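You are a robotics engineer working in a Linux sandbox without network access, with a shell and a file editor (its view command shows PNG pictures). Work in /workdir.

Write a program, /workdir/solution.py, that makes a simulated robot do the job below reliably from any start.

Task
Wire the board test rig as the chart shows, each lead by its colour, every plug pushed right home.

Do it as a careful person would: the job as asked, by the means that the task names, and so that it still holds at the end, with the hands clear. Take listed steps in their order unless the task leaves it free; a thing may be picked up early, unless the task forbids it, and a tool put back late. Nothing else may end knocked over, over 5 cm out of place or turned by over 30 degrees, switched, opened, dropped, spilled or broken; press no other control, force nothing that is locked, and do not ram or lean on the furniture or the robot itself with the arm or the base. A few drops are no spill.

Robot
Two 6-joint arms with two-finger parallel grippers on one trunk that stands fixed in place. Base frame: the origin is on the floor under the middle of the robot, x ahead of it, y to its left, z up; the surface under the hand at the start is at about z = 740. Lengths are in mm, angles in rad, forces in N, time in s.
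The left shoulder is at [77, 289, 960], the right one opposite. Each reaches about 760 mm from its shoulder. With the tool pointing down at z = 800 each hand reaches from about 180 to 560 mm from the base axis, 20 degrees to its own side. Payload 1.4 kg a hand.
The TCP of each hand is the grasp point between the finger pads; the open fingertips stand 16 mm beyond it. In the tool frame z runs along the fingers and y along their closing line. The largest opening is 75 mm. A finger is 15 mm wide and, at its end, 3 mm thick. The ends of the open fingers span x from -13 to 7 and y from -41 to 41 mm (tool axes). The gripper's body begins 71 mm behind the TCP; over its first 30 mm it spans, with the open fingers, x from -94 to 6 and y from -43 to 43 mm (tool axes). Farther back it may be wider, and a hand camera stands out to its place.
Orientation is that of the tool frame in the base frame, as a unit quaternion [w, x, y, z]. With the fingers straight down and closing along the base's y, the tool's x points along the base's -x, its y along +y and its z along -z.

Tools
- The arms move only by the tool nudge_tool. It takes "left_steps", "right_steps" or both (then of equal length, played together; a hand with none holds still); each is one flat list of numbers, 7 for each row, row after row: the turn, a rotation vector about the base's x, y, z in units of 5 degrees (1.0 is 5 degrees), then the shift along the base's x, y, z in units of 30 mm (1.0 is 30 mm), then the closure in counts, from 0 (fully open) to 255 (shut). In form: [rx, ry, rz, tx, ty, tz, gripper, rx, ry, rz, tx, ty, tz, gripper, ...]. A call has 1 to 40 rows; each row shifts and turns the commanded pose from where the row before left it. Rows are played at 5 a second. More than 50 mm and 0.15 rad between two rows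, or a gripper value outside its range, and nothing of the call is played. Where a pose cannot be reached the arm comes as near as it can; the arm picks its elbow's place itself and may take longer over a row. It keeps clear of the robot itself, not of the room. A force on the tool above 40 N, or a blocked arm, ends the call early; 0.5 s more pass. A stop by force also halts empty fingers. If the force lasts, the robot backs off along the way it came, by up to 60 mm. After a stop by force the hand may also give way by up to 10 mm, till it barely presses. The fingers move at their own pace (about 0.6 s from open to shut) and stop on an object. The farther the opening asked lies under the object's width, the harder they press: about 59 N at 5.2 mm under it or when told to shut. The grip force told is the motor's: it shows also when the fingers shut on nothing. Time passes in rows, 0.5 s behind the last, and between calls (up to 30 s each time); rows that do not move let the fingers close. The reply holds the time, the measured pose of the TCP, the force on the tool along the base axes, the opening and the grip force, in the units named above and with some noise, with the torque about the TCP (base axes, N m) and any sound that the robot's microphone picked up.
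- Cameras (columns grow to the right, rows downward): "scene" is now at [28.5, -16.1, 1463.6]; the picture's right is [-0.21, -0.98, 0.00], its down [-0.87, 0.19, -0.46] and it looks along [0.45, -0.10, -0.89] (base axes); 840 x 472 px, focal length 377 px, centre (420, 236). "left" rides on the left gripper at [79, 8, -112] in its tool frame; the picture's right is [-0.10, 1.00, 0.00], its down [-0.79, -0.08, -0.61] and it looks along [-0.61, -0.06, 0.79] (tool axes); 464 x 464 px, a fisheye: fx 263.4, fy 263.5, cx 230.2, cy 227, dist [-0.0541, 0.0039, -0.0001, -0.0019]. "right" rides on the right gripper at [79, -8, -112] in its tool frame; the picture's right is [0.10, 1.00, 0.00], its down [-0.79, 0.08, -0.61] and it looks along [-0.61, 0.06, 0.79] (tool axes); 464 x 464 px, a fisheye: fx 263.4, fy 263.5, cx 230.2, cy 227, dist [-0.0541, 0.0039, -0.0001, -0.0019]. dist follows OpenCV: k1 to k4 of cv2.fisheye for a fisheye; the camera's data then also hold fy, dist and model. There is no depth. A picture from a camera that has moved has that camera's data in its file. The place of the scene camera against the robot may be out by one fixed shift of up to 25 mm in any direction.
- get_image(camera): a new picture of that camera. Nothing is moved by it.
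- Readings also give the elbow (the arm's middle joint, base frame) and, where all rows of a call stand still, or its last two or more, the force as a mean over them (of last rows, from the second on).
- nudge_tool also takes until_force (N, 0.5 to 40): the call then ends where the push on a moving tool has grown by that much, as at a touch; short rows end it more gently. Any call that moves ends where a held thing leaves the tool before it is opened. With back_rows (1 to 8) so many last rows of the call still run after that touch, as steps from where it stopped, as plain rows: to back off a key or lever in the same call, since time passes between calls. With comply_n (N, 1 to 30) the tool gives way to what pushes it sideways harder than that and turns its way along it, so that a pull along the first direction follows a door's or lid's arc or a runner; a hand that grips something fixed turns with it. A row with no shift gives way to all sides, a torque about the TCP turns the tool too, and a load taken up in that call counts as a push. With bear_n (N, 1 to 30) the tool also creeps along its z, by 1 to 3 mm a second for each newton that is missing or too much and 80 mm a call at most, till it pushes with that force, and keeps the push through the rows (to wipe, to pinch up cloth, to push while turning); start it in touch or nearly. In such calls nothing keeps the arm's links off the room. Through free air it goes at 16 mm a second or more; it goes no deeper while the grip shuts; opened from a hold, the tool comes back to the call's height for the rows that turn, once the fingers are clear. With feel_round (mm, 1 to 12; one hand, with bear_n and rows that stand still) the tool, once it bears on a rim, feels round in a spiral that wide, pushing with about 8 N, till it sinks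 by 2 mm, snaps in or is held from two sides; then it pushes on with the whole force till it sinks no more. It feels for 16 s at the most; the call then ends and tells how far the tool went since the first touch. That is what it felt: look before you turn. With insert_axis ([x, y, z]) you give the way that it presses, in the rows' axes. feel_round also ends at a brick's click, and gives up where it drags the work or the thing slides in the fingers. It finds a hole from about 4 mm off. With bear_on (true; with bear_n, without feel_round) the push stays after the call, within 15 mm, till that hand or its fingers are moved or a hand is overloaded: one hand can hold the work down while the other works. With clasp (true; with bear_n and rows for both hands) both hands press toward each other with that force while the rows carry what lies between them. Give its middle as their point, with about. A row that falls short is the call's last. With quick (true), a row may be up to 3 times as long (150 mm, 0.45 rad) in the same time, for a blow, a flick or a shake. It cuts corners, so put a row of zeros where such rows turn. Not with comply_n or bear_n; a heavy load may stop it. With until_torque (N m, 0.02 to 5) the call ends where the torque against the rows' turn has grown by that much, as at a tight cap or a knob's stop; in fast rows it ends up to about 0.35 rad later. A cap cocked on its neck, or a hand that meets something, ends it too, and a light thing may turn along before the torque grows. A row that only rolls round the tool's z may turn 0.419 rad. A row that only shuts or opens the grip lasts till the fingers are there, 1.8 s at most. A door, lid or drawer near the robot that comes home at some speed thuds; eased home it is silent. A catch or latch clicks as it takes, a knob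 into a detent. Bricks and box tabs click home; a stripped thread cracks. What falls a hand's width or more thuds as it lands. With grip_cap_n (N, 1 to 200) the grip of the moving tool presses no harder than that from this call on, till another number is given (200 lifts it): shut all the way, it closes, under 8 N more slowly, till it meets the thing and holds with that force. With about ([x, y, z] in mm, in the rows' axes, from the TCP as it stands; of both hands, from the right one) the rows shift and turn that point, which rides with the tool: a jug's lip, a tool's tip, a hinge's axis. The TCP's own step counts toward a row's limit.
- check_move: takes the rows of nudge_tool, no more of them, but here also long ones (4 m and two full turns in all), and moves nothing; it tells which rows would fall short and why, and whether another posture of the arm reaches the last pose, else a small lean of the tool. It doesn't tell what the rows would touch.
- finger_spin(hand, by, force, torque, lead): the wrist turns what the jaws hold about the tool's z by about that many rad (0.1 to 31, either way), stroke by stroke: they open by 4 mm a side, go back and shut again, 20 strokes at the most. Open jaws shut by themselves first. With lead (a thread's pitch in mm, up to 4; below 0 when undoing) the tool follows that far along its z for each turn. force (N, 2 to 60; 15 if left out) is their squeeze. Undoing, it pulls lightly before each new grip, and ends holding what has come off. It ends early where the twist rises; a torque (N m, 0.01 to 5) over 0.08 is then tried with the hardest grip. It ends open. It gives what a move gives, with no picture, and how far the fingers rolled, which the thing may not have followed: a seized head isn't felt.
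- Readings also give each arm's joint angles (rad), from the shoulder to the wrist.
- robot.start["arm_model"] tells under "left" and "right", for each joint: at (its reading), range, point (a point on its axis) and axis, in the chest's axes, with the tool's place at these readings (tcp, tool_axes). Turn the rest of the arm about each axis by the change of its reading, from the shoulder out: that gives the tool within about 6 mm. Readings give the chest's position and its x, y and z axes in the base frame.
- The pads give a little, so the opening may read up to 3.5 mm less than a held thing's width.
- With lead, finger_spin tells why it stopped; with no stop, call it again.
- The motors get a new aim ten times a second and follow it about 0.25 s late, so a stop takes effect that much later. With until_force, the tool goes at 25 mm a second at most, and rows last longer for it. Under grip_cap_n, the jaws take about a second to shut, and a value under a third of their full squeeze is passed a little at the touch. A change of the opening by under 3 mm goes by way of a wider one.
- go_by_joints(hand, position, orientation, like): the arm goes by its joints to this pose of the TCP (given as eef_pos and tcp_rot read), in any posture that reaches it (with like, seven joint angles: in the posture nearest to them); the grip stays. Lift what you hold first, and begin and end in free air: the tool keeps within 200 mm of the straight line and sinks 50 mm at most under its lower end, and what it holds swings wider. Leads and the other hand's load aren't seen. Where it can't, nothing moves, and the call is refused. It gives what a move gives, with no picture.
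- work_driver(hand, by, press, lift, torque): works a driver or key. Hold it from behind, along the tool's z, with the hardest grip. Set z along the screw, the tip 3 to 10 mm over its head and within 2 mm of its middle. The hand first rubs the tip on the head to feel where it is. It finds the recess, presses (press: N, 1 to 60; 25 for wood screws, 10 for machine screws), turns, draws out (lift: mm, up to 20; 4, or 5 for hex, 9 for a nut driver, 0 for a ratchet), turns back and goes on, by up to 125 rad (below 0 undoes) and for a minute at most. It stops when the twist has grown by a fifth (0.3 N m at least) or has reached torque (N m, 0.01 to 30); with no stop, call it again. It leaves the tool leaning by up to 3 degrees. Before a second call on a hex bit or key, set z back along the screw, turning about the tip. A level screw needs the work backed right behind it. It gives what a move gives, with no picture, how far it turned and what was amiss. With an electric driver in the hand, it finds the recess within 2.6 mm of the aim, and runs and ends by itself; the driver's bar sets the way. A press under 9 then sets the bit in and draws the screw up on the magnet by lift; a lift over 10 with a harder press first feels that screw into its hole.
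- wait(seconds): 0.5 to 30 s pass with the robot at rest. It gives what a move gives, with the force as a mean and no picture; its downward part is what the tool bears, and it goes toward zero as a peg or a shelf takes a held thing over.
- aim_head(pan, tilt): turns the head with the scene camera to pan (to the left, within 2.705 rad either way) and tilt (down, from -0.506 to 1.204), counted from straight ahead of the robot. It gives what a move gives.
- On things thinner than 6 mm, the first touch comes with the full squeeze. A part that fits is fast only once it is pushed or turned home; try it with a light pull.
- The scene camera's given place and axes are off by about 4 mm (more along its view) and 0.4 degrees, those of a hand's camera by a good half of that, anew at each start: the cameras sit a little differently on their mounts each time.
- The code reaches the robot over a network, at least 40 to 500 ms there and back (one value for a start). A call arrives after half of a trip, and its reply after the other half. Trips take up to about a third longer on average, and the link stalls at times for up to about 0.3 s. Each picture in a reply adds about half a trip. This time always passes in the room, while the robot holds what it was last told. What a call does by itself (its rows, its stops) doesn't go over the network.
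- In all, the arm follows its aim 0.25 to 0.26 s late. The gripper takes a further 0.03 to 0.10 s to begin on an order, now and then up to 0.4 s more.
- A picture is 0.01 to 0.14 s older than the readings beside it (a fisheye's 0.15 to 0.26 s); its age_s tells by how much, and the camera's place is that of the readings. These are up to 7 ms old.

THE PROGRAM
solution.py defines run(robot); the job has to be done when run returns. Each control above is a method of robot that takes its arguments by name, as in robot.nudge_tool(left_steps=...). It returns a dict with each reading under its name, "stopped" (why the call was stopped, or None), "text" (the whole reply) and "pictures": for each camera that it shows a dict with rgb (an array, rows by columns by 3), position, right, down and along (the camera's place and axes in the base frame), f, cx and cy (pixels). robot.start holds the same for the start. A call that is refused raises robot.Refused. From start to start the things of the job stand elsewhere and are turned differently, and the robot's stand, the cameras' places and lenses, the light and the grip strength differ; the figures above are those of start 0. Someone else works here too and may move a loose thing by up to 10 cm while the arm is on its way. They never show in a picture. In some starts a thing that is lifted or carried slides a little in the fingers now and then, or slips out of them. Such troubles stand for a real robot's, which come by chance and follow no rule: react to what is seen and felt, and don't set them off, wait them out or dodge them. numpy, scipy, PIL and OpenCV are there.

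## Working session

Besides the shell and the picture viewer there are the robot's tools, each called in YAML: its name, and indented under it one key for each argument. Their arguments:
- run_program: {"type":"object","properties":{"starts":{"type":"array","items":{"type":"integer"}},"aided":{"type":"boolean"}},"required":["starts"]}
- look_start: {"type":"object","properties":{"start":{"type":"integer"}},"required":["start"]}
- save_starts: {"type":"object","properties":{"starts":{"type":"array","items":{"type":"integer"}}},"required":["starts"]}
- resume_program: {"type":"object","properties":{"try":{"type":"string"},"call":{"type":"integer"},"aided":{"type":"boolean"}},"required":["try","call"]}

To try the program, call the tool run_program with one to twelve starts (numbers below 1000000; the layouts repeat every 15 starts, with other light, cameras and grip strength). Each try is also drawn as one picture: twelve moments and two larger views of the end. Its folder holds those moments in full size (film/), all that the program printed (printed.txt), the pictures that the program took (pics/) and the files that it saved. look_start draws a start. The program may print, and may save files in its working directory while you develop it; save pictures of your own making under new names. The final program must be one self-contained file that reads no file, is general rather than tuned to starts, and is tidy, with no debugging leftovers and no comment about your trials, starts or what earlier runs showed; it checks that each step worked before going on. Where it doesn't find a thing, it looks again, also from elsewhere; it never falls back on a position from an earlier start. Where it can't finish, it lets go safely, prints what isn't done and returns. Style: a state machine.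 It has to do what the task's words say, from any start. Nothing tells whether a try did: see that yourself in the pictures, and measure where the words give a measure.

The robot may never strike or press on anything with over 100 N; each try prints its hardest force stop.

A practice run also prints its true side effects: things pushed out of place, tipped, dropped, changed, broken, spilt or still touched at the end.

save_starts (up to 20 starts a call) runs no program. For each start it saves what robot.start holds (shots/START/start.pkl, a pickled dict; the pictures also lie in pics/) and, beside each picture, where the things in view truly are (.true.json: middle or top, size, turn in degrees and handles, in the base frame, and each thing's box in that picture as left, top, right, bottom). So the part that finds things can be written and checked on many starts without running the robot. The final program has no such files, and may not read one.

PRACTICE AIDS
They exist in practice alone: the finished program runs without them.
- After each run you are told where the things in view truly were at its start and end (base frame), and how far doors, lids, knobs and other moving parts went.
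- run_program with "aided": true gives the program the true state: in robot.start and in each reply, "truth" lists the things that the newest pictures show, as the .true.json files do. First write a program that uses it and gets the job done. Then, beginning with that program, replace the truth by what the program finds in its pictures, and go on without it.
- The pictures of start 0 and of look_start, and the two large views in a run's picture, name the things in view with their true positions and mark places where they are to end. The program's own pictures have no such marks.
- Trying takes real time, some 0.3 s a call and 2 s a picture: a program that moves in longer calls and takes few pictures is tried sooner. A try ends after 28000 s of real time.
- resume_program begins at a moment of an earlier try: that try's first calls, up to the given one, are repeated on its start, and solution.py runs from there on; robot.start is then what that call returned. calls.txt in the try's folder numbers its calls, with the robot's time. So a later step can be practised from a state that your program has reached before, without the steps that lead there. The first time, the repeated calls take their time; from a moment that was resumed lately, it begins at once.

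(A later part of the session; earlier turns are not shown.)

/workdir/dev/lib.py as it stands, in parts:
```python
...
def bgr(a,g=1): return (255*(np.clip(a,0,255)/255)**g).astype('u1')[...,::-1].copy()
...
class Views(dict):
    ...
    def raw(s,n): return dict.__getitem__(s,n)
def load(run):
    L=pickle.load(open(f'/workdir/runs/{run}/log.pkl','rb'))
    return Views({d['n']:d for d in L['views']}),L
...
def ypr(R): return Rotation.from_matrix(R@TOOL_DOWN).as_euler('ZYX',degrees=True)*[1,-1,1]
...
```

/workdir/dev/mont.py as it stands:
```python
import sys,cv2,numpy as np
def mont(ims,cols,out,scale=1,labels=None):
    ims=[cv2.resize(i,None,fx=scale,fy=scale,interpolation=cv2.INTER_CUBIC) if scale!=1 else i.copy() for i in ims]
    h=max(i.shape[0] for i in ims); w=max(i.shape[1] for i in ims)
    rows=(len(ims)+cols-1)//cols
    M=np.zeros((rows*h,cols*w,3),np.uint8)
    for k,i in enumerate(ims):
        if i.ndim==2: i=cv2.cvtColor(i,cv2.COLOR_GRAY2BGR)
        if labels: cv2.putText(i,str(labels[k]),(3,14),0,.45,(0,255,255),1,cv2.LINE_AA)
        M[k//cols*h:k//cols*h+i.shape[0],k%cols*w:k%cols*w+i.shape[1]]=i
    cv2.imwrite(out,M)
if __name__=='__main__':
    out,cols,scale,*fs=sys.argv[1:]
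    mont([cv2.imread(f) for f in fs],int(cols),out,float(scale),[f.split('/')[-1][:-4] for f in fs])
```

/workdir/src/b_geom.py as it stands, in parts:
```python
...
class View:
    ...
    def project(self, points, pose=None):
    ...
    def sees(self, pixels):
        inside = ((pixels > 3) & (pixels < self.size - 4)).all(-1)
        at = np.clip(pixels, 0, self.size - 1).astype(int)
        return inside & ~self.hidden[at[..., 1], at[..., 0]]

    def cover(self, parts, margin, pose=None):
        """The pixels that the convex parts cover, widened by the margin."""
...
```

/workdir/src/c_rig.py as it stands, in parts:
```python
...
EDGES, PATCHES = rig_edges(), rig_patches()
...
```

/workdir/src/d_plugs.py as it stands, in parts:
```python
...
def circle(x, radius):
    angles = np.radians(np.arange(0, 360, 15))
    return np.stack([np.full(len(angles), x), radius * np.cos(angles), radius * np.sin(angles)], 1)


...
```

run_program:
  starts: [120,121,122,123,124,127,130,131,132,142,146,147]
  aided: false

```text
start 120: the program ran to its end; ended at 450 s after 335 calls; force stops 0; side effects: none; picture: runs/030_start120/film.png
truly, at the start (base frame, mm): red lead middle [344.0, 137.0, 743.0]; red plug middle [414.0, 200.0, 746.0], turned -66.0 degrees; red plug middle [437.0, 149.0, 746.0], turned -66.0 degrees; black lead middle [245.0, 6.0, 742.0]; black plug middle [338.0, 2.0, 746.0], turned -109.0 degrees; black plug middle [319.0, -51.0, 746.0], turned -110.0 degrees; blue lead middle [365.0, -48.0, 743.0]; blue plug middle [448.0, -12.0, 744.0], turned -77.0 degrees; blue plug middle [460.0, -67.0, 744.0], turned -77.0 degrees; yellow lead middle [384.0, -278.0, 743.0]; yellow plug middle [476.0, -255.0, 745.0], turned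 -93.0 degrees; yellow plug middle [473.0, -311.0, 745.0], turned -93.0 degrees; orange back cover middle [416.0, -500.0, 768.0], turned -90.0 degrees; rugged phone middle [435.0, -500.0, 759.0], turned -90.0 degrees
truly, at the end (base frame, mm): red lead middle [413.0, 212.0, 758.0]; red plug middle [501.0, 250.0, 770.0], turned -90.0 degrees; red plug middle [501.0, 175.0, 770.0], turned -90.0 degrees; black lead middle [425.0, 30.0, 763.0]; black plug middle [501.0, 124.0, 770.0], turned -89.0 degrees; black plug middle [500.0, -62.0, 771.0], turned -91.0 degrees; blue lead middle [416.0, -44.0, 758.0]; blue plug middle [500.0, 7.0, 770.0], turned -90.0 degrees; blue plug middle [499.0, -108.0, 770.0], turned -90.0 degrees; yellow lead middle [414.0, -243.0, 756.0]; yellow plug middle [503.0, -200.0, 770.0], turned -90.0 degrees; yellow plug middle [503.0, -285.0, 770.0], turned -90.0 degrees; orange back cover middle [416.0, -500.0, 768.0], turned -90.0 degrees; rugged phone middle [435.0, -500.0, 759.0], turned -90.0 degrees; burnt port board middle [365.0, -640.0, 756.0], turned -90.0 degrees; board rest middle [365.0, -640.0, 746.0], turned -90.0 degrees
All leads are plugged in and home.

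start 121: the program ran to its end; ended at 380 s after 347 calls; force stops 0; side effects: none; picture: runs/030_start121/film.png
truly, at the start (base frame, mm): red lead middle [295.0, 143.0, 743.0]; red plug middle [389.0, 145.0, 746.0], turned -106.0 degrees; red plug middle [373.0, 91.0, 746.0], turned -106.0 degrees; black lead middle [324.0, -20.0, 743.0]; black plug middle [404.0, 28.0, 746.0], turned -76.0 degrees; black plug middle [418.0, -26.0, 746.0], turned -76.0 degrees; blue lead middle [325.0, -112.0, 742.0]; blue plug middle [417.0, -94.0, 744.0], turned -97.0 degrees; blue plug middle [409.0, -149.0, 744.0], turned -97.0 degrees; yellow lead middle [355.0, -274.0, 743.0]; yellow plug middle [447.0, -248.0, 745.0], turned -91.0 degrees; yellow plug middle [446.0, -304.0, 745.0], turned -91.0 degrees
truly, at the end (base frame, mm): red lead middle [413.0, 163.0, 757.0]; red plug middle [501.0, 200.0, 770.0], turned -90.0 degrees; red plug middle [501.0, 125.0, 770.0], turned -90.0 degrees; black lead middle [425.0, -19.0, 762.0]; black plug middle [501.0, 75.0, 770.0], turned -90.0 degrees; black plug middle [500.0, -112.0, 770.0], turned -91.0 degrees; blue lead middle [415.0, -100.0, 757.0]; blue plug middle [500.0, -43.0, 770.0], turned -90.0 degrees; blue plug middle [499.0, -158.0, 770.0], turned -91.0 degrees; yellow lead middle [414.0, -292.0, 756.0]; yellow plug middle [503.0, -250.0, 770.0], turned -90.0 degrees; yellow plug middle [503.0, -335.0, 770.0], turned -90.0 degrees; orange back cover middle [416.0, -550.0, 768.0], turned -90.0 degrees; rugged phone middle [435.0, -550.0, 759.0], turned -90.0 degrees; burnt port board middle [365.0, -690.0, 756.0], turned -90.0 degrees; board rest middle [365.0, -690.0, 746.0], turned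 -90.0 degrees
All leads are plugged in and home.

start 122: the program ran to its end; ended at 418 s after 368 calls; force stops 1, the hardest at 40 N; side effects: none; picture: runs/030_start122/film.png
truly, at the start (base frame, mm): red lead middle [314.0, 102.0, 743.0]; red plug middle [405.0, 121.0, 746.0], turned -96.0 degrees; red plug middle [400.0, 66.0, 746.0], turned -96.0 degrees; black lead middle [314.0, -30.0, 743.0]; black plug middle [392.0, 21.0, 746.0], turned -73.0 degrees; black plug middle [408.0, -32.0, 746.0], turned -73.0 degrees; blue lead middle [379.0, -148.0, 742.0]; blue plug middle [468.0, -120.0, 744.0], turned -90.0 degrees; blue plug middle [466.0, -176.0, 744.0], turned -90.0 degrees; yellow lead middle [317.0, -294.0, 743.0]; yellow plug middle [394.0, -237.0, 745.0], turned -71.0 degrees; yellow plug middle [412.0, -290.0, 745.0], turned -71.0 degrees; orange back cover middle [416.0, -550.0, 768.0], turned -90.0 degrees; rugged phone middle [435.0, -550.0, 759.0], turned -90.0 degrees
truly, at the end (base frame, mm): red lead middle [413.0, 163.0, 758.0]; red plug middle [501.0, 200.0, 770.0], turned -90.0 degrees; red plug middle [501.0, 125.0, 771.0], turned -91.0 degrees; black lead middle [425.0, -19.0, 762.0]; black plug middle [501.0, 75.0, 771.0], turned -89.0 degrees; black plug middle [500.0, -112.0, 771.0], turned -91.0 degrees; blue lead middle [415.0, -100.0, 757.0]; blue plug middle [500.0, -43.0, 770.0], turned -90.0 degrees; blue plug middle [499.0, -158.0, 770.0], turned -91.0 degrees; yellow lead middle [414.0, -292.0, 756.0]; yellow plug middle [503.0, -250.0, 770.0], turned -90.0 degrees; yellow plug middle [503.0, -335.0, 770.0], turned -90.0 degrees; orange back cover middle [416.0, -550.0, 768.0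], turned -90.0 degrees; rugged phone middle [435.0, -550.0, 759.0], turned -90.0 degrees; burnt port board middle [365.0, -690.0, 756.0], turned -90.0 degrees; board rest middle [365.0, -690.0, 746.0], turned -90.0 degrees
All leads are plugged in and home.

start 123: the program ran to its end; ended at 395 s after 442 calls; force stops 0; side effects: none; picture: runs/030_start123/film.png
truly, at the start (base frame, mm): red lead middle [289.0, 172.0, 743.0]; red plug middle [382.0, 205.0, 746.0], turned -82.0 degrees; red plug middle [373.0, 148.0, 746.0], turned -88.0 degrees; black lead middle [317.0, 117.0, 744.0]; black plug middle [403.0, 84.0, 746.0], turned -127.0 degrees; black plug middle [374.0, 43.0, 746.0], turned -127.0 degrees; blue lead middle [285.0, -135.0, 742.0]; blue plug middle [359.0, -90.0, 744.0], turned -81.0 degrees; blue plug middle [382.0, -139.0, 744.0], turned -81.0 degrees; yellow lead middle [271.0, -183.0, 745.0]; yellow plug middle [363.0, -199.0, 746.0], turned -115.0 degrees; yellow plug middle [346.0, -241.0, 745.0], turned -113.0 degrees; orange back cover middle [366.0, -500.0, 768.0], turned -90.0 degrees; rugged phone middle [385.0, -500.0, 759.0], turned -90.0 degrees
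truly, at the end (base frame, mm): red lead middle [383.0, 175.0, 759.0]; red plug middle [451.0, 250.0, 770.0], turned -89.0 degrees; red plug middle [451.0, 175.0, 770.0], turned -89.0 degrees; black lead middle [377.0, 40.0, 763.0]; black plug middle [451.0, 125.0, 770.0], turned -90.0 degrees; black plug middle [451.0, -61.0, 770.0], turned -92.0 degrees; blue lead middle [365.0, -51.0, 757.0]; blue plug middle [450.0, 7.0, 770.0], turned -90.0 degrees; blue plug middle [449.0, -108.0, 770.0], turned -90.0 degrees; yellow lead middle [364.0, -242.0, 757.0]; yellow plug middle [453.0, -200.0, 770.0], turned -90.0 degrees; yellow plug middle [453.0, -285.0, 770.0], turned -90.0 degrees; orange back cover middle [366.0, -500.0, 768.0], turned -90.0 degrees; rugged phone middle [385.0, -500.0, 759.0], turned -90.0 degrees; burnt port board middle [315.0, -640.0, 756.0], turned -90.0 degrees; board rest middle [315.0, -640.0, 746.0], turned -90.0 degrees
All leads are plugged in and home.

start 124: the program ran to its end; ended at 397 s after 335 calls; force stops 0; side effects: none; picture: runs/030_start124/film.png
truly, at the start (base frame, mm): red lead middle [238.0, 123.0, 743.0]; red plug middle [332.0, 126.0, 746.0], turned -106.0 degrees; red plug middle [317.0, 72.0, 746.0], turned -106.0 degrees; black lead middle [313.0, 18.0, 743.0]; black plug middle [401.0, 48.0, 746.0], turned -88.0 degrees; black plug middle [403.0, -8.0, 746.0], turned -88.0 degrees; blue lead middle [250.0, -99.0, 742.0]; blue plug middle [342.0, -81.0, 744.0], turned -97.0 degrees; blue plug middle [334.0, -136.0, 744.0], turned -97.0 degrees; yellow lead middle [305.0, -170.0, 743.0]; yellow plug middle [400.0, -166.0, 745.0], turned -105.0 degrees; yellow plug middle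 [386.0, -220.0, 745.0], turned -105.0 degrees; orange back cover middle [366.0, -550.0, 768.0], turned -90.0 degrees; rugged phone middle [385.0, -550.0, 759.0], turned -90.0 degrees
truly, at the end (base frame, mm): red lead middle [363.0, 162.0, 757.0]; red plug middle [450.0, 200.0, 770.0], turned -90.0 degrees; red plug middle [451.0, 125.0, 770.0], turned -90.0 degrees; black lead middle [375.0, -19.0, 762.0]; black plug middle [451.0, 75.0, 770.0], turned -89.0 degrees; black plug middle [450.0, -112.0, 771.0], turned -91.0 degrees; blue lead middle [365.0, -100.0, 757.0]; blue plug middle [450.0, -43.0, 770.0], turned -90.0 degrees; blue plug middle [449.0, -158.0, 770.0], turned -91.0 degrees; yellow lead middle [364.0, -293.0, 758.0]; yellow plug middle [453.0, -250.0, 770.0], turned -90.0 degrees; yellow plug middle [453.0, -335.0, 770.0], turned -90.0 degrees; orange back cover middle [366.0, -550.0, 768.0], turned -90.0 degrees; rugged phone middle [385.0, -550.0, 759.0], turned -90.0 degrees; burnt port board middle [315.0, -690.0, 756.0], turned -90.0 degrees; board rest middle [315.0, -690.0, 746.0], turned -90.0 degrees
All leads are plugged in and home.

start 127: the program ran to its end; ended at 545 s after 641 calls; force stops 0; side effects: none; picture: runs/030_start127/film.png
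truly, at the start (base frame, mm): red lead middle [275.0, 345.0, 743.0]; red plug middle [297.0, 436.0, 746.0], turned -31.0 degrees; red plug middle [345.0, 407.0, 746.0], turned -31.0 degrees; black lead middle [290.0, 204.0, 743.0]; black plug middle [328.0, 290.0, 746.0], turned -41.0 degrees; black plug middle [370.0, 253.0, 746.0], turned -41.0 degrees; blue lead middle [429.0, 136.0, 742.0]; blue plug middle [450.0, 227.0, 744.0], turned -30.0 degrees; blue plug middle [498.0, 198.0, 744.0], turned -30.0 degrees; yellow lead middle [599.0, 30.0, 743.0]; yellow plug middle [623.0, 122.0, 745.0], turned -32.0 degrees; yellow plug middle [670.0, 93.0, 745.0], turned -32.0 degrees; orange back cover middle [754.0, -95.0, 768.0], turned -45.0 degrees; burnt port board middle [817.0, -230.0, 756.0], turned -45.0 degrees; board rest middle [817.0, -230.0, 746.0], turned -45.0 degrees
truly, at the end (base frame, mm): red lead middle [246.0, 408.0, 761.0]; red plug middle [283.0, 495.0, 771.0], turned -48.0 degrees; red plug middle [336.0, 442.0, 771.0], turned -46.0 degrees; black lead middle [385.0, 287.0, 762.0]; black plug middle [371.0, 407.0, 771.0], turned -44.0 degrees; black plug middle [504.0, 275.0, 770.0], turned -45.0 degrees; blue lead middle [435.0, 223.0, 757.0]; blue plug middle [455.0, 324.0, 770.0], turned -45.0 degrees; blue plug middle [535.0, 241.0, 770.0], turned -45.0 degrees; yellow lead middle [571.0, 85.0, 757.0]; yellow plug middle [603.0, 179.0, 770.0], turned -45.0 degrees; yellow plug middle [663.0, 118.0, 770.0], turned -44.0 degrees
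All leads are plugged in and home.

start 130: the program ran to its end; ended at 473 s after 359 calls; force stops 0; side effects: none; picture: runs/030_start130/film.png
truly, at the start (base frame, mm): red lead middle [242.0, 183.0, 742.0]; red plug middle [332.0, 210.0, 746.0], turned -91.0 degrees; red plug middle [331.0, 154.0, 746.0], turned -91.0 degrees; black lead middle [370.0, 118.0, 743.0]; black plug middle [467.0, 121.0, 746.0], turned -114.0 degrees; black plug middle [445.0, 70.0, 746.0], turned -114.0 degrees; blue lead middle [333.0, 5.0, 742.0]; blue plug middle [424.0, 26.0, 744.0], turned -95.0 degrees; blue plug middle [418.0, -30.0, 744.0], turned -95.0 degrees; yellow lead middle [365.0, -136.0, 743.0]; yellow plug middle [436.0, -72.0, 745.0], turned -65.0 degrees; yellow plug middle [460.0, -122.0, 745.0], turned -65.0 degrees; orange back cover middle [416.0, -450.0, 768.0], turned -90.0 degrees; burnt port board middle [365.0, -590.0, 756.0], turned -90.0 degrees; rugged phone middle [435.0, -450.0, 759.0], turned -90.0 degrees; board rest middle [365.0, -590.0, 746.0], turned -90.0 degrees
truly, at the end (base frame, mm): red lead middle [413.0, 263.0, 759.0]; red plug middle [501.0, 300.0, 770.0], turned -90.0 degrees; red plug middle [501.0, 225.0, 770.0], turned -90.0 degrees; black lead middle [426.0, 78.0, 762.0]; black plug middle [501.0, 175.0, 771.0], turned -90.0 degrees; black plug middle [501.0, -12.0, 770.0], turned -90.0 degrees; blue lead middle [415.0, -1.0, 756.0]; blue plug middle [500.0, 57.0, 769.0], turned -90.0 degrees; blue plug middle [499.0, -58.0, 770.0], turned -90.0 degrees; yellow lead middle [414.0, -192.0, 758.0]; yellow plug middle [503.0, -150.0, 770.0], turned -90.0 degrees; yellow plug middle [503.0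, -235.0, 770.0], turned -90.0 degrees; orange back cover middle [416.0, -450.0, 768.0], turned -90.0 degrees; burnt port board middle [365.0, -590.0, 756.0], turned -90.0 degrees; rugged phone middle [435.0, -450.0, 759.0], turned -90.0 degrees; board rest middle [365.0, -590.0, 746.0], turned -90.0 degrees
All leads are plugged in and home.

start 131: the program ran to its end; ended at 552 s after 379 calls; force stops 0; side effects: none; picture: runs/030_start131/film.png
truly, at the start (base frame, mm): red lead middle [360.0, 196.0, 743.0]; red plug middle [452.0, 214.0, 746.0], turned -96.0 degrees; red plug middle [446.0, 159.0, 746.0], turned -96.0 degrees; black lead middle [361.0, 86.0, 743.0]; black plug middle [450.0, 115.0, 746.0], turned -89.0 degrees; black plug middle [451.0, 59.0, 746.0], turned -89.0 degrees; blue lead middle [370.0, -8.0, 742.0]; blue plug middle [462.0, 12.0, 744.0], turned -95.0 degrees; blue plug middle [455.0, -44.0, 744.0], turned -95.0 degrees; yellow lead middle [301.0, -110.0, 743.0]; yellow plug middle [383.0, -63.0, 745.0], turned -77.0 degrees; yellow plug middle [396.0, -117.0, 745.0], turned -77.0 degrees; orange back cover middle [416.0, -450.0, 768.0], turned -90.0 degrees; rugged phone middle [435.0, -450.0, 759.0], turned -90.0 degrees
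truly, at the end (base frame, mm): red lead middle [413.0, 262.0, 758.0]; red plug middle [501.0, 300.0, 770.0], turned -90.0 degrees; red plug middle [501.0, 225.0, 771.0], turned -91.0 degrees; black lead middle [425.0, 80.0, 761.0]; black plug middle [501.0, 174.0, 770.0], turned -89.0 degrees; black plug middle [500.0, -12.0, 770.0], turned -91.0 degrees; blue lead middle [415.0, 0.0, 758.0]; blue plug middle [501.0, 57.0, 770.0], turned -90.0 degrees; blue plug middle [499.0, -58.0, 770.0], turned -90.0 degrees; yellow lead middle [414.0, -193.0, 757.0]; yellow plug middle [503.0, -150.0, 770.0], turned -90.0 degrees; yellow plug middle [503.0, -235.0, 770.0], turned -90.0 degrees; orange back cover middle [416.0, -450.0, 768.0], turned -90.0 degrees; burnt port board middle [365.0, -590.0, 756.0], turned -90.0 degrees; rugged phone middle [435.0, -450.0, 759.0], turned -90.0 degrees; board rest middle [365.0, -590.0, 746.0], turned -90.0 degrees
All leads are plugged in and home.

start 132: the program ran to its end; ended at 453 s after 427 calls; force stops 0; side effects: none; picture: runs/030_start132/film.png
truly, at the start (base frame, mm): red lead middle [342.0, 159.0, 743.0]; red plug middle [435.0, 173.0, 746.0], turned -99.0 degrees; red plug middle [426.0, 118.0, 746.0], turned -99.0 degrees; black lead middle [275.0, 36.0, 743.0]; black plug middle [363.0, 69.0, 746.0], turned -87.0 degrees; black plug middle [365.0, 12.0, 746.0], turned -88.0 degrees; blue lead middle [380.0, 47.0, 742.0]; blue plug middle [472.0, 64.0, 744.0], turned -98.0 degrees; blue plug middle [463.0, 8.0, 744.0], turned -98.0 degrees; yellow lead middle [366.0, -133.0, 743.0]; yellow plug middle [459.0, -114.0, 745.0], turned -95.0 degrees; yellow plug middle [454.0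, -169.0, 745.0], turned -95.0 degrees; orange back cover middle [416.0, -500.0, 768.0], turned -90.0 degrees
truly, at the end (base frame, mm): red lead middle [413.0, 213.0, 758.0]; red plug middle [501.0, 250.0, 770.0], turned -91.0 degrees; red plug middle [501.0, 175.0, 770.0], turned -91.0 degrees; black lead middle [426.0, 32.0, 760.0]; black plug middle [501.0, 125.0, 770.0], turned -90.0 degrees; black plug middle [501.0, -62.0, 770.0], turned -91.0 degrees; blue lead middle [415.0, -50.0, 758.0]; blue plug middle [500.0, 7.0, 770.0], turned -90.0 degrees; blue plug middle [499.0, -108.0, 770.0], turned -90.0 degrees; yellow lead middle [414.0, -243.0, 757.0]; yellow plug middle [503.0, -200.0, 770.0], turned -90.0 degrees; yellow plug middle [503.0, -285.0, 770.0], turned -90.0 degrees; orange back cover middle [416.0, -500.0, 768.0], turned -90.0 degrees; rugged phone middle [435.0, -500.0, 759.0], turned -90.0 degrees; burnt port board middle [365.0, -640.0, 756.0], turned -90.0 degrees; board rest middle [365.0, -640.0, 746.0], turned -90.0 degrees
All leads are plugged in and home.

start 142: the program ran to its end; ended at 393 s after 450 calls; force stops 0; side effects: none; picture: runs/030_start142/film.png
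truly, at the start (base frame, mm): red lead middle [275.0, 345.0, 743.0]; red plug middle [297.0, 436.0, 746.0], turned -31.0 degrees; red plug middle [345.0, 407.0, 746.0], turned -31.0 degrees; black lead middle [290.0, 204.0, 743.0]; black plug middle [328.0, 290.0, 746.0], turned -41.0 degrees; black plug middle [370.0, 253.0, 746.0], turned -41.0 degrees; blue lead middle [429.0, 136.0, 742.0]; blue plug middle [450.0, 227.0, 744.0], turned -30.0 degrees; blue plug middle [498.0, 198.0, 744.0], turned -30.0 degrees; yellow lead middle [599.0, 30.0, 743.0]; yellow plug middle [623.0, 122.0, 745.0], turned -32.0 degrees; yellow plug middle [670.0, 93.0, 745.0], turned -32.0 degrees
truly, at the end (base frame, mm): red lead middle [246.0, 408.0, 760.0]; red plug middle [282.0, 495.0, 771.0], turned -47.0 degrees; red plug middle [336.0, 443.0, 770.0], turned -46.0 degrees; black lead middle [384.0, 288.0, 761.0]; black plug middle [371.0, 407.0, 770.0], turned -46.0 degrees; black plug middle [503.0, 275.0, 770.0], turned -47.0 degrees; blue lead middle [434.0, 223.0, 756.0]; blue plug middle [455.0, 323.0, 770.0], turned -45.0 degrees; blue plug middle [535.0, 242.0, 770.0], turned -47.0 degrees; yellow lead middle [569.0, 87.0, 757.0]; yellow plug middle [603.0, 179.0, 770.0], turned -45.0 degrees; yellow plug middle [663.0, 119.0, 770.0], turned -46.0 degrees
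All leads are plugged in and home.

start 146: the program ran to its end; ended at 490 s after 347 calls; force stops 0; side effects: none; picture: runs/030_start146/film.png
truly, at the start (base frame, mm): red lead middle [360.0, 196.0, 743.0]; red plug middle [452.0, 214.0, 746.0], turned -96.0 degrees; red plug middle [446.0, 159.0, 746.0], turned -96.0 degrees; black lead middle [361.0, 86.0, 743.0]; black plug middle [450.0, 115.0, 746.0], turned -89.0 degrees; black plug middle [451.0, 59.0, 746.0], turned -89.0 degrees; blue lead middle [370.0, -8.0, 742.0]; blue plug middle [462.0, 12.0, 744.0], turned -95.0 degrees; blue plug middle [455.0, -44.0, 744.0], turned -95.0 degrees; yellow lead middle [301.0, -110.0, 743.0]; yellow plug middle [383.0, -63.0, 745.0], turned -77.0 degrees; yellow plug middle [396.0, -117.0, 745.0], turned -77.0 degrees; orange back cover middle [416.0, -450.0, 768.0], turned -90.0 degrees; rugged phone middle [435.0, -450.0, 759.0], turned -90.0 degrees
truly, at the end (base frame, mm): red lead middle [413.0, 262.0, 758.0]; red plug middle [501.0, 300.0, 770.0], turned -90.0 degrees; red plug middle [501.0, 225.0, 770.0], turned -90.0 degrees; black lead middle [425.0, 79.0, 762.0]; black plug middle [501.0, 174.0, 770.0], turned -88.0 degrees; black plug middle [500.0, -12.0, 770.0], turned -91.0 degrees; blue lead middle [415.0, 0.0, 758.0]; blue plug middle [501.0, 57.0, 770.0], turned -90.0 degrees; blue plug middle [499.0, -58.0, 770.0], turned -90.0 degrees; yellow lead middle [414.0, -193.0, 757.0]; yellow plug middle [503.0, -150.0, 770.0], turned -90.0 degrees; yellow plug middle [503.0, -235.0, 770.0], turned -90.0 degrees; orange back cover middle [416.0, -450.0, 768.0], turned -90.0 degrees; burnt port board middle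 [365.0, -590.0, 756.0], turned -90.0 degrees; rugged phone middle [435.0, -450.0, 759.0], turned -90.0 degrees; board rest middle [365.0, -590.0, 746.0], turned -90.0 degrees
All leads are plugged in and home.

start 147: the program ran to its end; ended at 450 s after 367 calls; force stops 0; side effects: none; picture: runs/030_start147/film.png
truly, at the start (base frame, mm): red lead middle [342.0, 159.0, 743.0]; red plug middle [435.0, 173.0, 746.0], turned -99.0 degrees; red plug middle [426.0, 118.0, 746.0], turned -99.0 degrees; black lead middle [275.0, 36.0, 743.0]; black plug middle [363.0, 69.0, 746.0], turned -87.0 degrees; black plug middle [365.0, 12.0, 746.0], turned -88.0 degrees; blue lead middle [380.0, 47.0, 742.0]; blue plug middle [472.0, 64.0, 744.0], turned -98.0 degrees; blue plug middle [463.0, 8.0, 744.0], turned -98.0 degrees; yellow lead middle [366.0, -133.0, 743.0]; yellow plug middle [459.0, -114.0, 745.0], turned -95.0 degrees; yellow plug middle [454.0, -169.0, 745.0], turned -95.0 degrees; orange back cover middle [416.0, -500.0, 768.0], turned -90.0 degrees
truly, at the end (base frame, mm): red lead middle [413.0, 213.0, 759.0]; red plug middle [501.0, 250.0, 770.0], turned -90.0 degrees; red plug middle [501.0, 175.0, 771.0], turned -91.0 degrees; black lead middle [426.0, 30.0, 760.0]; black plug middle [500.0, 124.0, 771.0], turned -89.0 degrees; black plug middle [501.0, -62.0, 770.0], turned -90.0 degrees; blue lead middle [415.0, -50.0, 758.0]; blue plug middle [500.0, 7.0, 770.0], turned -90.0 degrees; blue plug middle [499.0, -108.0, 770.0], turned -91.0 degrees; yellow lead middle [413.0, -242.0, 757.0]; yellow plug middle [503.0, -200.0, 770.0], turned -90.0 degrees; yellow plug middle [502.0, -285.0, 770.0], turned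 -91.0 degrees; orange back cover middle [416.0, -500.0, 768.0], turned -90.0 degrees; rugged phone middle [435.0, -500.0, 759.0], turned -90.0 degrees; burnt port board middle [365.0, -640.0, 756.0], turned -90.0 degrees; board rest middle [365.0, -640.0, 746.0], turned -90.0 degrees
All leads are plugged in and home.
```

```bash
cd /workdir; python3 dev/sum.py 030; d=runs/030_start122;  n=$(grep -n "force" $d/dbg.txt | head -1 | cut -d: -f1); sed -n "$((n-4)),$((n+3))p" $d/dbg.txt | cut -c1-150
```

```text
030:120 | 16 L:4V * | 52 L:IN * | 90 R:AUDIO * | 124 R:IN * | 158 R:PHONE * | 196 R:DATA * | 234 R:POWER n d * x2 | 275 R:OUT x att[0,0,15] * || 335 calls 450s 
030:121 | 15 L:4V * | 57 L:IN * | 99 R:AUDIO * | 133 R:IN * | 167 R:PHONE * | 205 R:DATA * | 243 R:POWER PART slid@264 * | 289 L:OUT * || 347 calls 380s 
030:122 | 16 L:4V * | 54 L:IN * | 100 R:AUDIO FORCE@105 d * | 140 R:IN * | 180 R:PHONE * | 218 R:DATA * | 258 R:POWER PART d slid@277 slid@281 * | 304 R:OUT * || 368 calls 418s 
030:123 | 16 L:4V * | 56 L:IN * | 100 R:IN p * | 140 R:AUDIO * | 178 R:PHONE * | 218 R:DATA * SCAN@249 x80 | 339 R:POWER[39,12,0] slid@349 slid@353 * SCAN@373 | 383 L:OUT[39,24,0] * || 442 calls 395s 
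030:124 | 15 L:4V x * | 53 L:IN[39,12,0] * | 91 R:IN * | 125 R:AUDIO * | 159 R:PHONE x * | 201 R:DATA * | 237 R:POWER slid@245 slid@252 * | 275 L:OUT * || 335 calls 397s 
030:127 x86 | 102 L:4V x22 att[0,0,36] x8 LAY_DOWN@144 x5 | 165 L:AUDIO[39,0,-12] * x | 207 L:IN[44,-12,0] U U x att[0,0,-27] * x98 | 348 L:4V x29 att[4,0,36] x4 p * | 418 L:IN * | 452 L:PHONE * | 490 L:DATA m * SCAN@529 | 539 L:POWER PART slid@560 p * | 585 L:OUT[30,-12,0] * || 641 calls 545s 
030:130 x5 | 25 L:4V[39,-12,0] x * | 63 L:IN[39,12,0] * | 105 R:IN * | 139 R:AUDIO * | 175 L:PHONE m * | 223 R:DATA d * | 259 L:POWER PART d * | 305 L:OUT slid@316 * || 359 calls 473s 
030:131 | 16 L:4V * | 58 L:IN * | 100 R:IN * | 138 R:AUDIO[39,-12,0] * | 180 L:POWER slid@195 * | 218 L:OUT * | 254 L:PHONE PART d d * | 311 R:DATA[30,0,0] * || 379 calls 552s 
030:132 | 16 L:4V * | 50 L:IN * | 88 R:IN * | 124 R:AUDIO * | 162 R:DATA * | 196 L:PHONE * SCAN@229 x2 | 243 R:OUT n att[0,0,15] * SCAN@281 x74 | 365 R:POWER[39,12,0] n d * || 427 calls 453s 
030:142 x63 | 83 L:4V x27 att[4,0,36] x OOR@125 p * | 149 L:IN p * x | 191 L:AUDIO[39,0,-12] * | 232 L:IN[44,-12,0] U U U d att[0,0,-15] * | 276 L:PHONE * | 314 L:DATA * | 352 L:POWER PART slid@373 * | 396 L:OUT[34,-12,0] * || 450 calls 393s 
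030:146 | 16 L:4V * | 50 L:IN * | 94 R:IN p * | 136 R:AUDIO[39,-12,0] * | 172 L:POWER * | 212 L:OUT * | 246 L:PHONE PART d * | 288 R:DATA * || 347 calls 490s 
030:147 | 16 L:4V * | 54 L:IN * | 98 R:IN * | 134 R:AUDIO * | 168 R:DATA * | 206 L:PHONE m * | 260 L:OUT n * | 299 R:POWER[39,12,0] n * || 367 calls 450s 
 101   113 state straddle
 102   113 jump [-10.87   6.19   3.51]
 102   113 track [-110.09 -194.91    2.82] [18.95  0.88  0.1 ] share 0.96
 102   113 beside inf 27.00
 105   118 STOPPED right stopped in row 5 (right hand): the force on the tool passed its limit at 40 N (the readings are from after the
 106   118 jump [ 8.85  4.78 -1.36]
 106   118 track [-109.34 -189.86    5.12] [19.35 -0.91 -0.02] share 0.98
 106   118 down 8.39 -2.27 0.15 False
```

```bash
cd /workdir; for r in 123:247:339 132:227:243 132:279:365; do IFS=: read s a b <<<$r; awk -v a=$a -v b=$b '$1>=a && $1<=b' runs/030_start$s/dbg.txt | grep "plugs\|plan" | cut -c1-130;  awk -v a=$a -v b=$b '$1>=a && $1<=b' runs/030_start$s/dbg.txt | grep NOGO | sed -n '1p;$p' | cut -c1-220; done; cd dev; cat > y5.py <<'E'
from lib import *
ims=[]
for a in sys.argv[1:]:
    run,n=a.split(':'); V,L=load(run); v=V[int(n)]; d=v.d
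    hand=v.fisheye is not None
    if hand: v.hidden=v.hidden|v.cover(d['hiding'],4); print(n,d['share'])
    c=v.size/2 if hand else v.project(np.array([-100.,0,0])); half,S=(232,1) if hand else (116,2)
    M=np.array([[S,0,S*(half-c[0])],[0,S,S*(half-c[1])]],float)
    im=cv2.warpAffine(bgr(v.rgb,.7),M,(int(2*half*S),)*2,flags=cv2.INTER_CUBIC)
    px=v.project(EDGES[0]); px=px[v.sees(px)] if hand else np.vstack([np.zeros((0,2)),*d['draw']])
    for p in px@M[:,:2].T+M[:,2]: cv2.circle(im,(int(p[0]*16),int(p[1]*16)),8,(0,0,255),-1,cv2.LINE_AA,4)
    ims.append(im[::-1,::-1].copy() if hand else im)
mont(ims,4,'/workdir/v/a.png',1,sys.argv[1:])
E
python3 y5.py 030_start122:102 030_start123:249 030_start132:229 030_start132:281
```

```text
 252   278 plugs black [barrel [-91.  33.] -58 0.71] [barrel [-51.  63.] -59 0.65]
 297   283 plugs black [barrel [-91.  34.] -58 0.83] [barrel [-52.  64.] -61 0.80]
 339   283 plan right tester POWER [39. 12.  0.] 17 True
 253   278 NOGO left [-54.   -69.    41.32] left hand would fall short: row 1, 2, 3 (row 1: the arm would meet the other arm; short by 179.0 mm and 0.244 rad; no clear posture reaches the last p
 337   283 NOGO left [-62.89 -65.93  42.01] left hand would fall short: row 1, 2, 3 (row 1: the arm would meet the other arm; short by 379.0 mm and 0.384 rad; no clear posture reaches the last p
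 232   290 plugs black [barrel [-106.  -49.] -45 0.80] [barrel [-122.  -60.] -20 0.67]
 239   294 plugs black [barrel [-104.  -52.] -41 0.77] [barrel [-121.  -59.] -20 0.62]
 243   294 plan right meter OUT [39.  0.  0.] 17 True
 234   290 NOGO left [-132.02  -31.39   17.32] left hand would fall short: row 1, 2, 3 (row 1: the arm would meet the other arm; short by 25.0 mm and 0.052 rad; no clear posture reaches the last po
 241   294 NOGO left [-131.13  -35.2    17.32] left hand would fall short: row 1, 2, 3 (row 1: the arm would meet the other arm; short by 159.0 mm and 0.349 rad; no clear posture reaches the last p
 281   352 plugs black [barrel [-12. -96.] -90 0.75]
 284   356 plugs black [barrel [-131.  -68.] -68 0.64]
 326   367 plugs black [barrel [-130.  -69.] -68 0.65]
 365   367 plan right tester POWER [39. 12.  0.] 17 True
 285   356 NOGO left [-54.   -69.    41.32] left hand would fall short: row 1, 2, 3 (row 1: the arm would meet the other arm; short by 167.0 mm and 0.209 rad; no clear posture reaches the last p
 363   367 NOGO left [-62.89 -65.93  42.01] left hand would fall short: row 1, 2, 3 (row 1: the arm would meet the other arm; short by 207.0 mm and 0.192 rad; no clear posture reaches the last p
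102 0.6842105263157895Traceback (most recent call last):
  File "/workdir/dev/y5.py", line 4, in <module>
    run,n=a.split(':'); V,L=load(run); v=V[int(n)]; d=v.d
                                         ~^^^^^^^^
  File "/workdir/dev/lib.py", line 18, in __getitem__
    d=dict.__getitem__(s,n)
KeyError: 249
```

View /workdir/v/a.png

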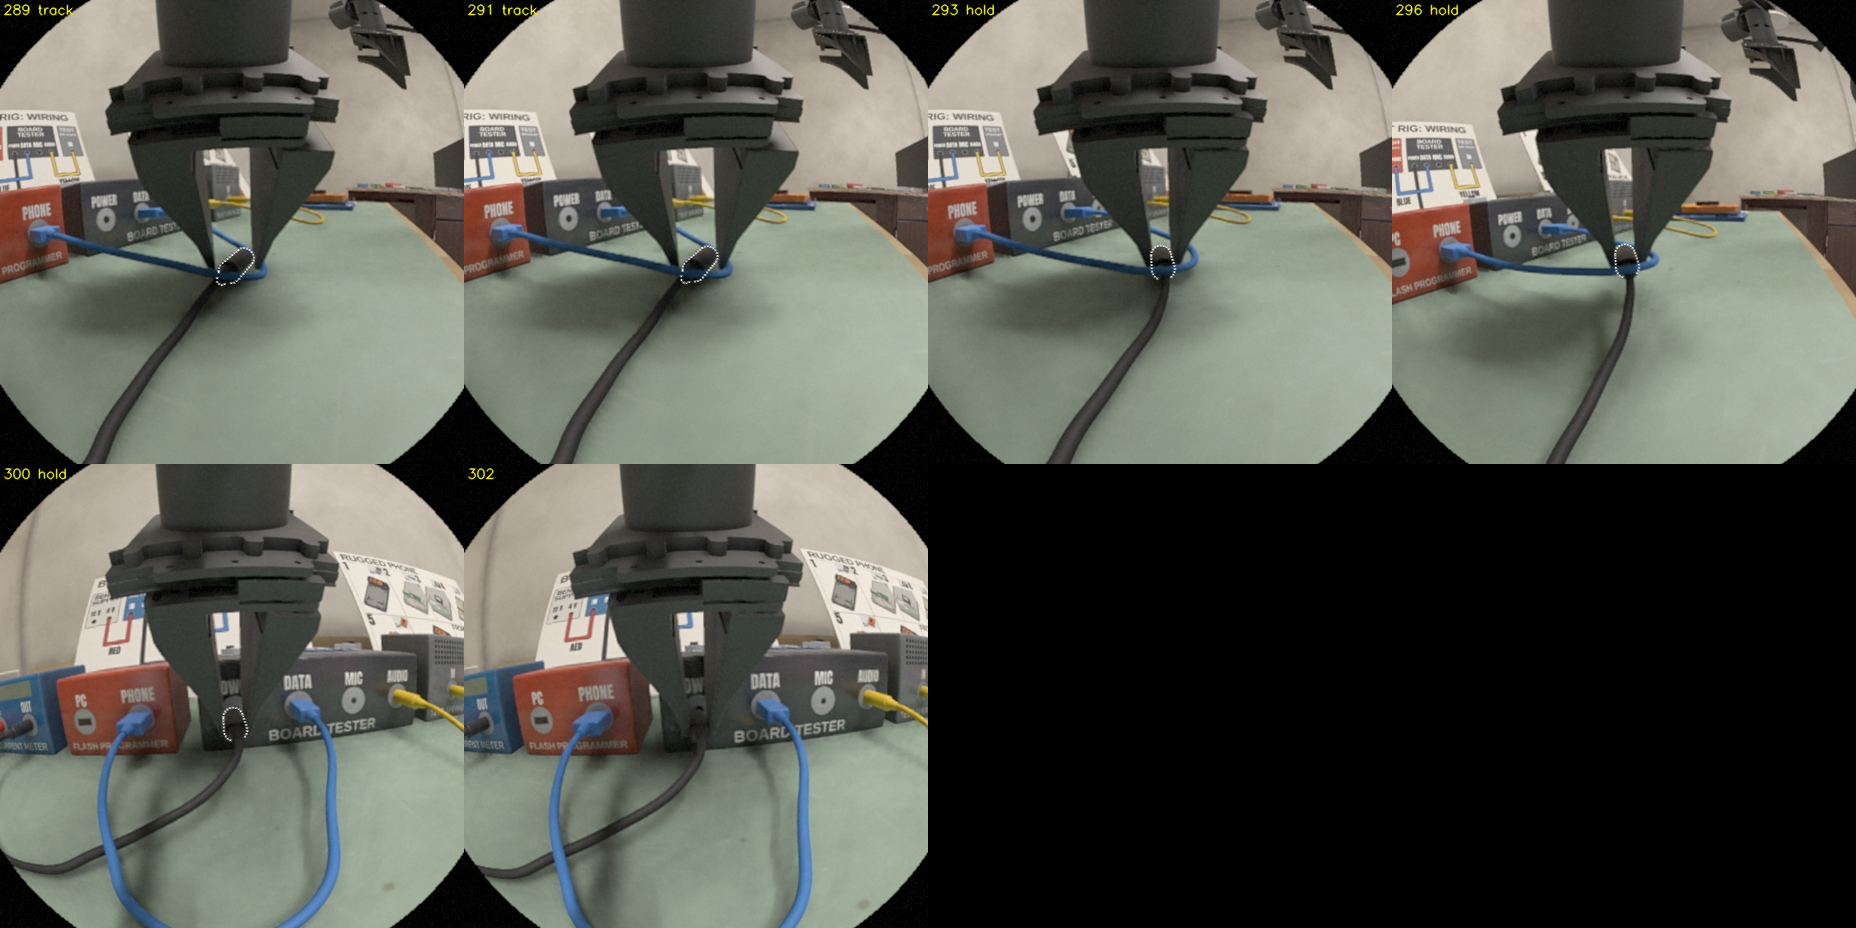

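```bash
cd /workdir/dev; python3 y5.py 030_start122:102 030_start122:104 030_start132:281 && python3 - <<'E'
from lib import *
V,L=load('030_start122')
for n in V:
    if 90<n<110 and 'tool' in V.raw(n): d=V.raw(n); print(n,d['tool'][1],ypr(d['tool'][0]),d['read'][1],round(d['share'],2))
import os
for run in sorted(os.listdir('/workdir/runs')):
    if run[:3] in('030',):
        V,L=load(run); print(run[-3:],[(n,round(float(V.raw(n)['share']),2)) for n in V if 'tool' in V.raw(n) and V.raw(n)['share']<.76][:9])
E
```

```text
102 0.6842105263157895
104 0.7301587301587301
98 [-164.63 -217.05  120.23] [24.22 24.44  0.11] [ 352.5 -245.9  859.1] 0.53
102 [-142.14 -203.18   44.77] [20.39 38.9  -2.88] [ 385.7 -238.5  777.9] 0.68
104 [-133.61 -200.47   28.02] [18.71 39.42  0.45] [ 392.3 -238.1  761.9] 0.73
106 [-124.08 -197.44   17.44] [18.4  39.13  0.84] [ 393.  -239.5  752.5] 1.0
108 [-132.09 -197.83   17.38] [19.14 38.15  0.02] [ 384.8 -240.1  752.6] 1.0
120 []
121 []
122 [(98, 0.53), (102, 0.68), (104, 0.73)]
123 []
124 []
127 [(209, 0.75), (211, 0.17), (213, 0.2), (215, 0.7), (591, 0.57), (593, 0.65), (595, 0.75)]
130 []
131 []
132 []
142 [(234, 0.75), (236, 0.28), (238, 0.07), (240, 0.07), (242, 0.6), (402, 0.65), (404, 0.65)]
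146 []
147 [(269, 0.75)]
```

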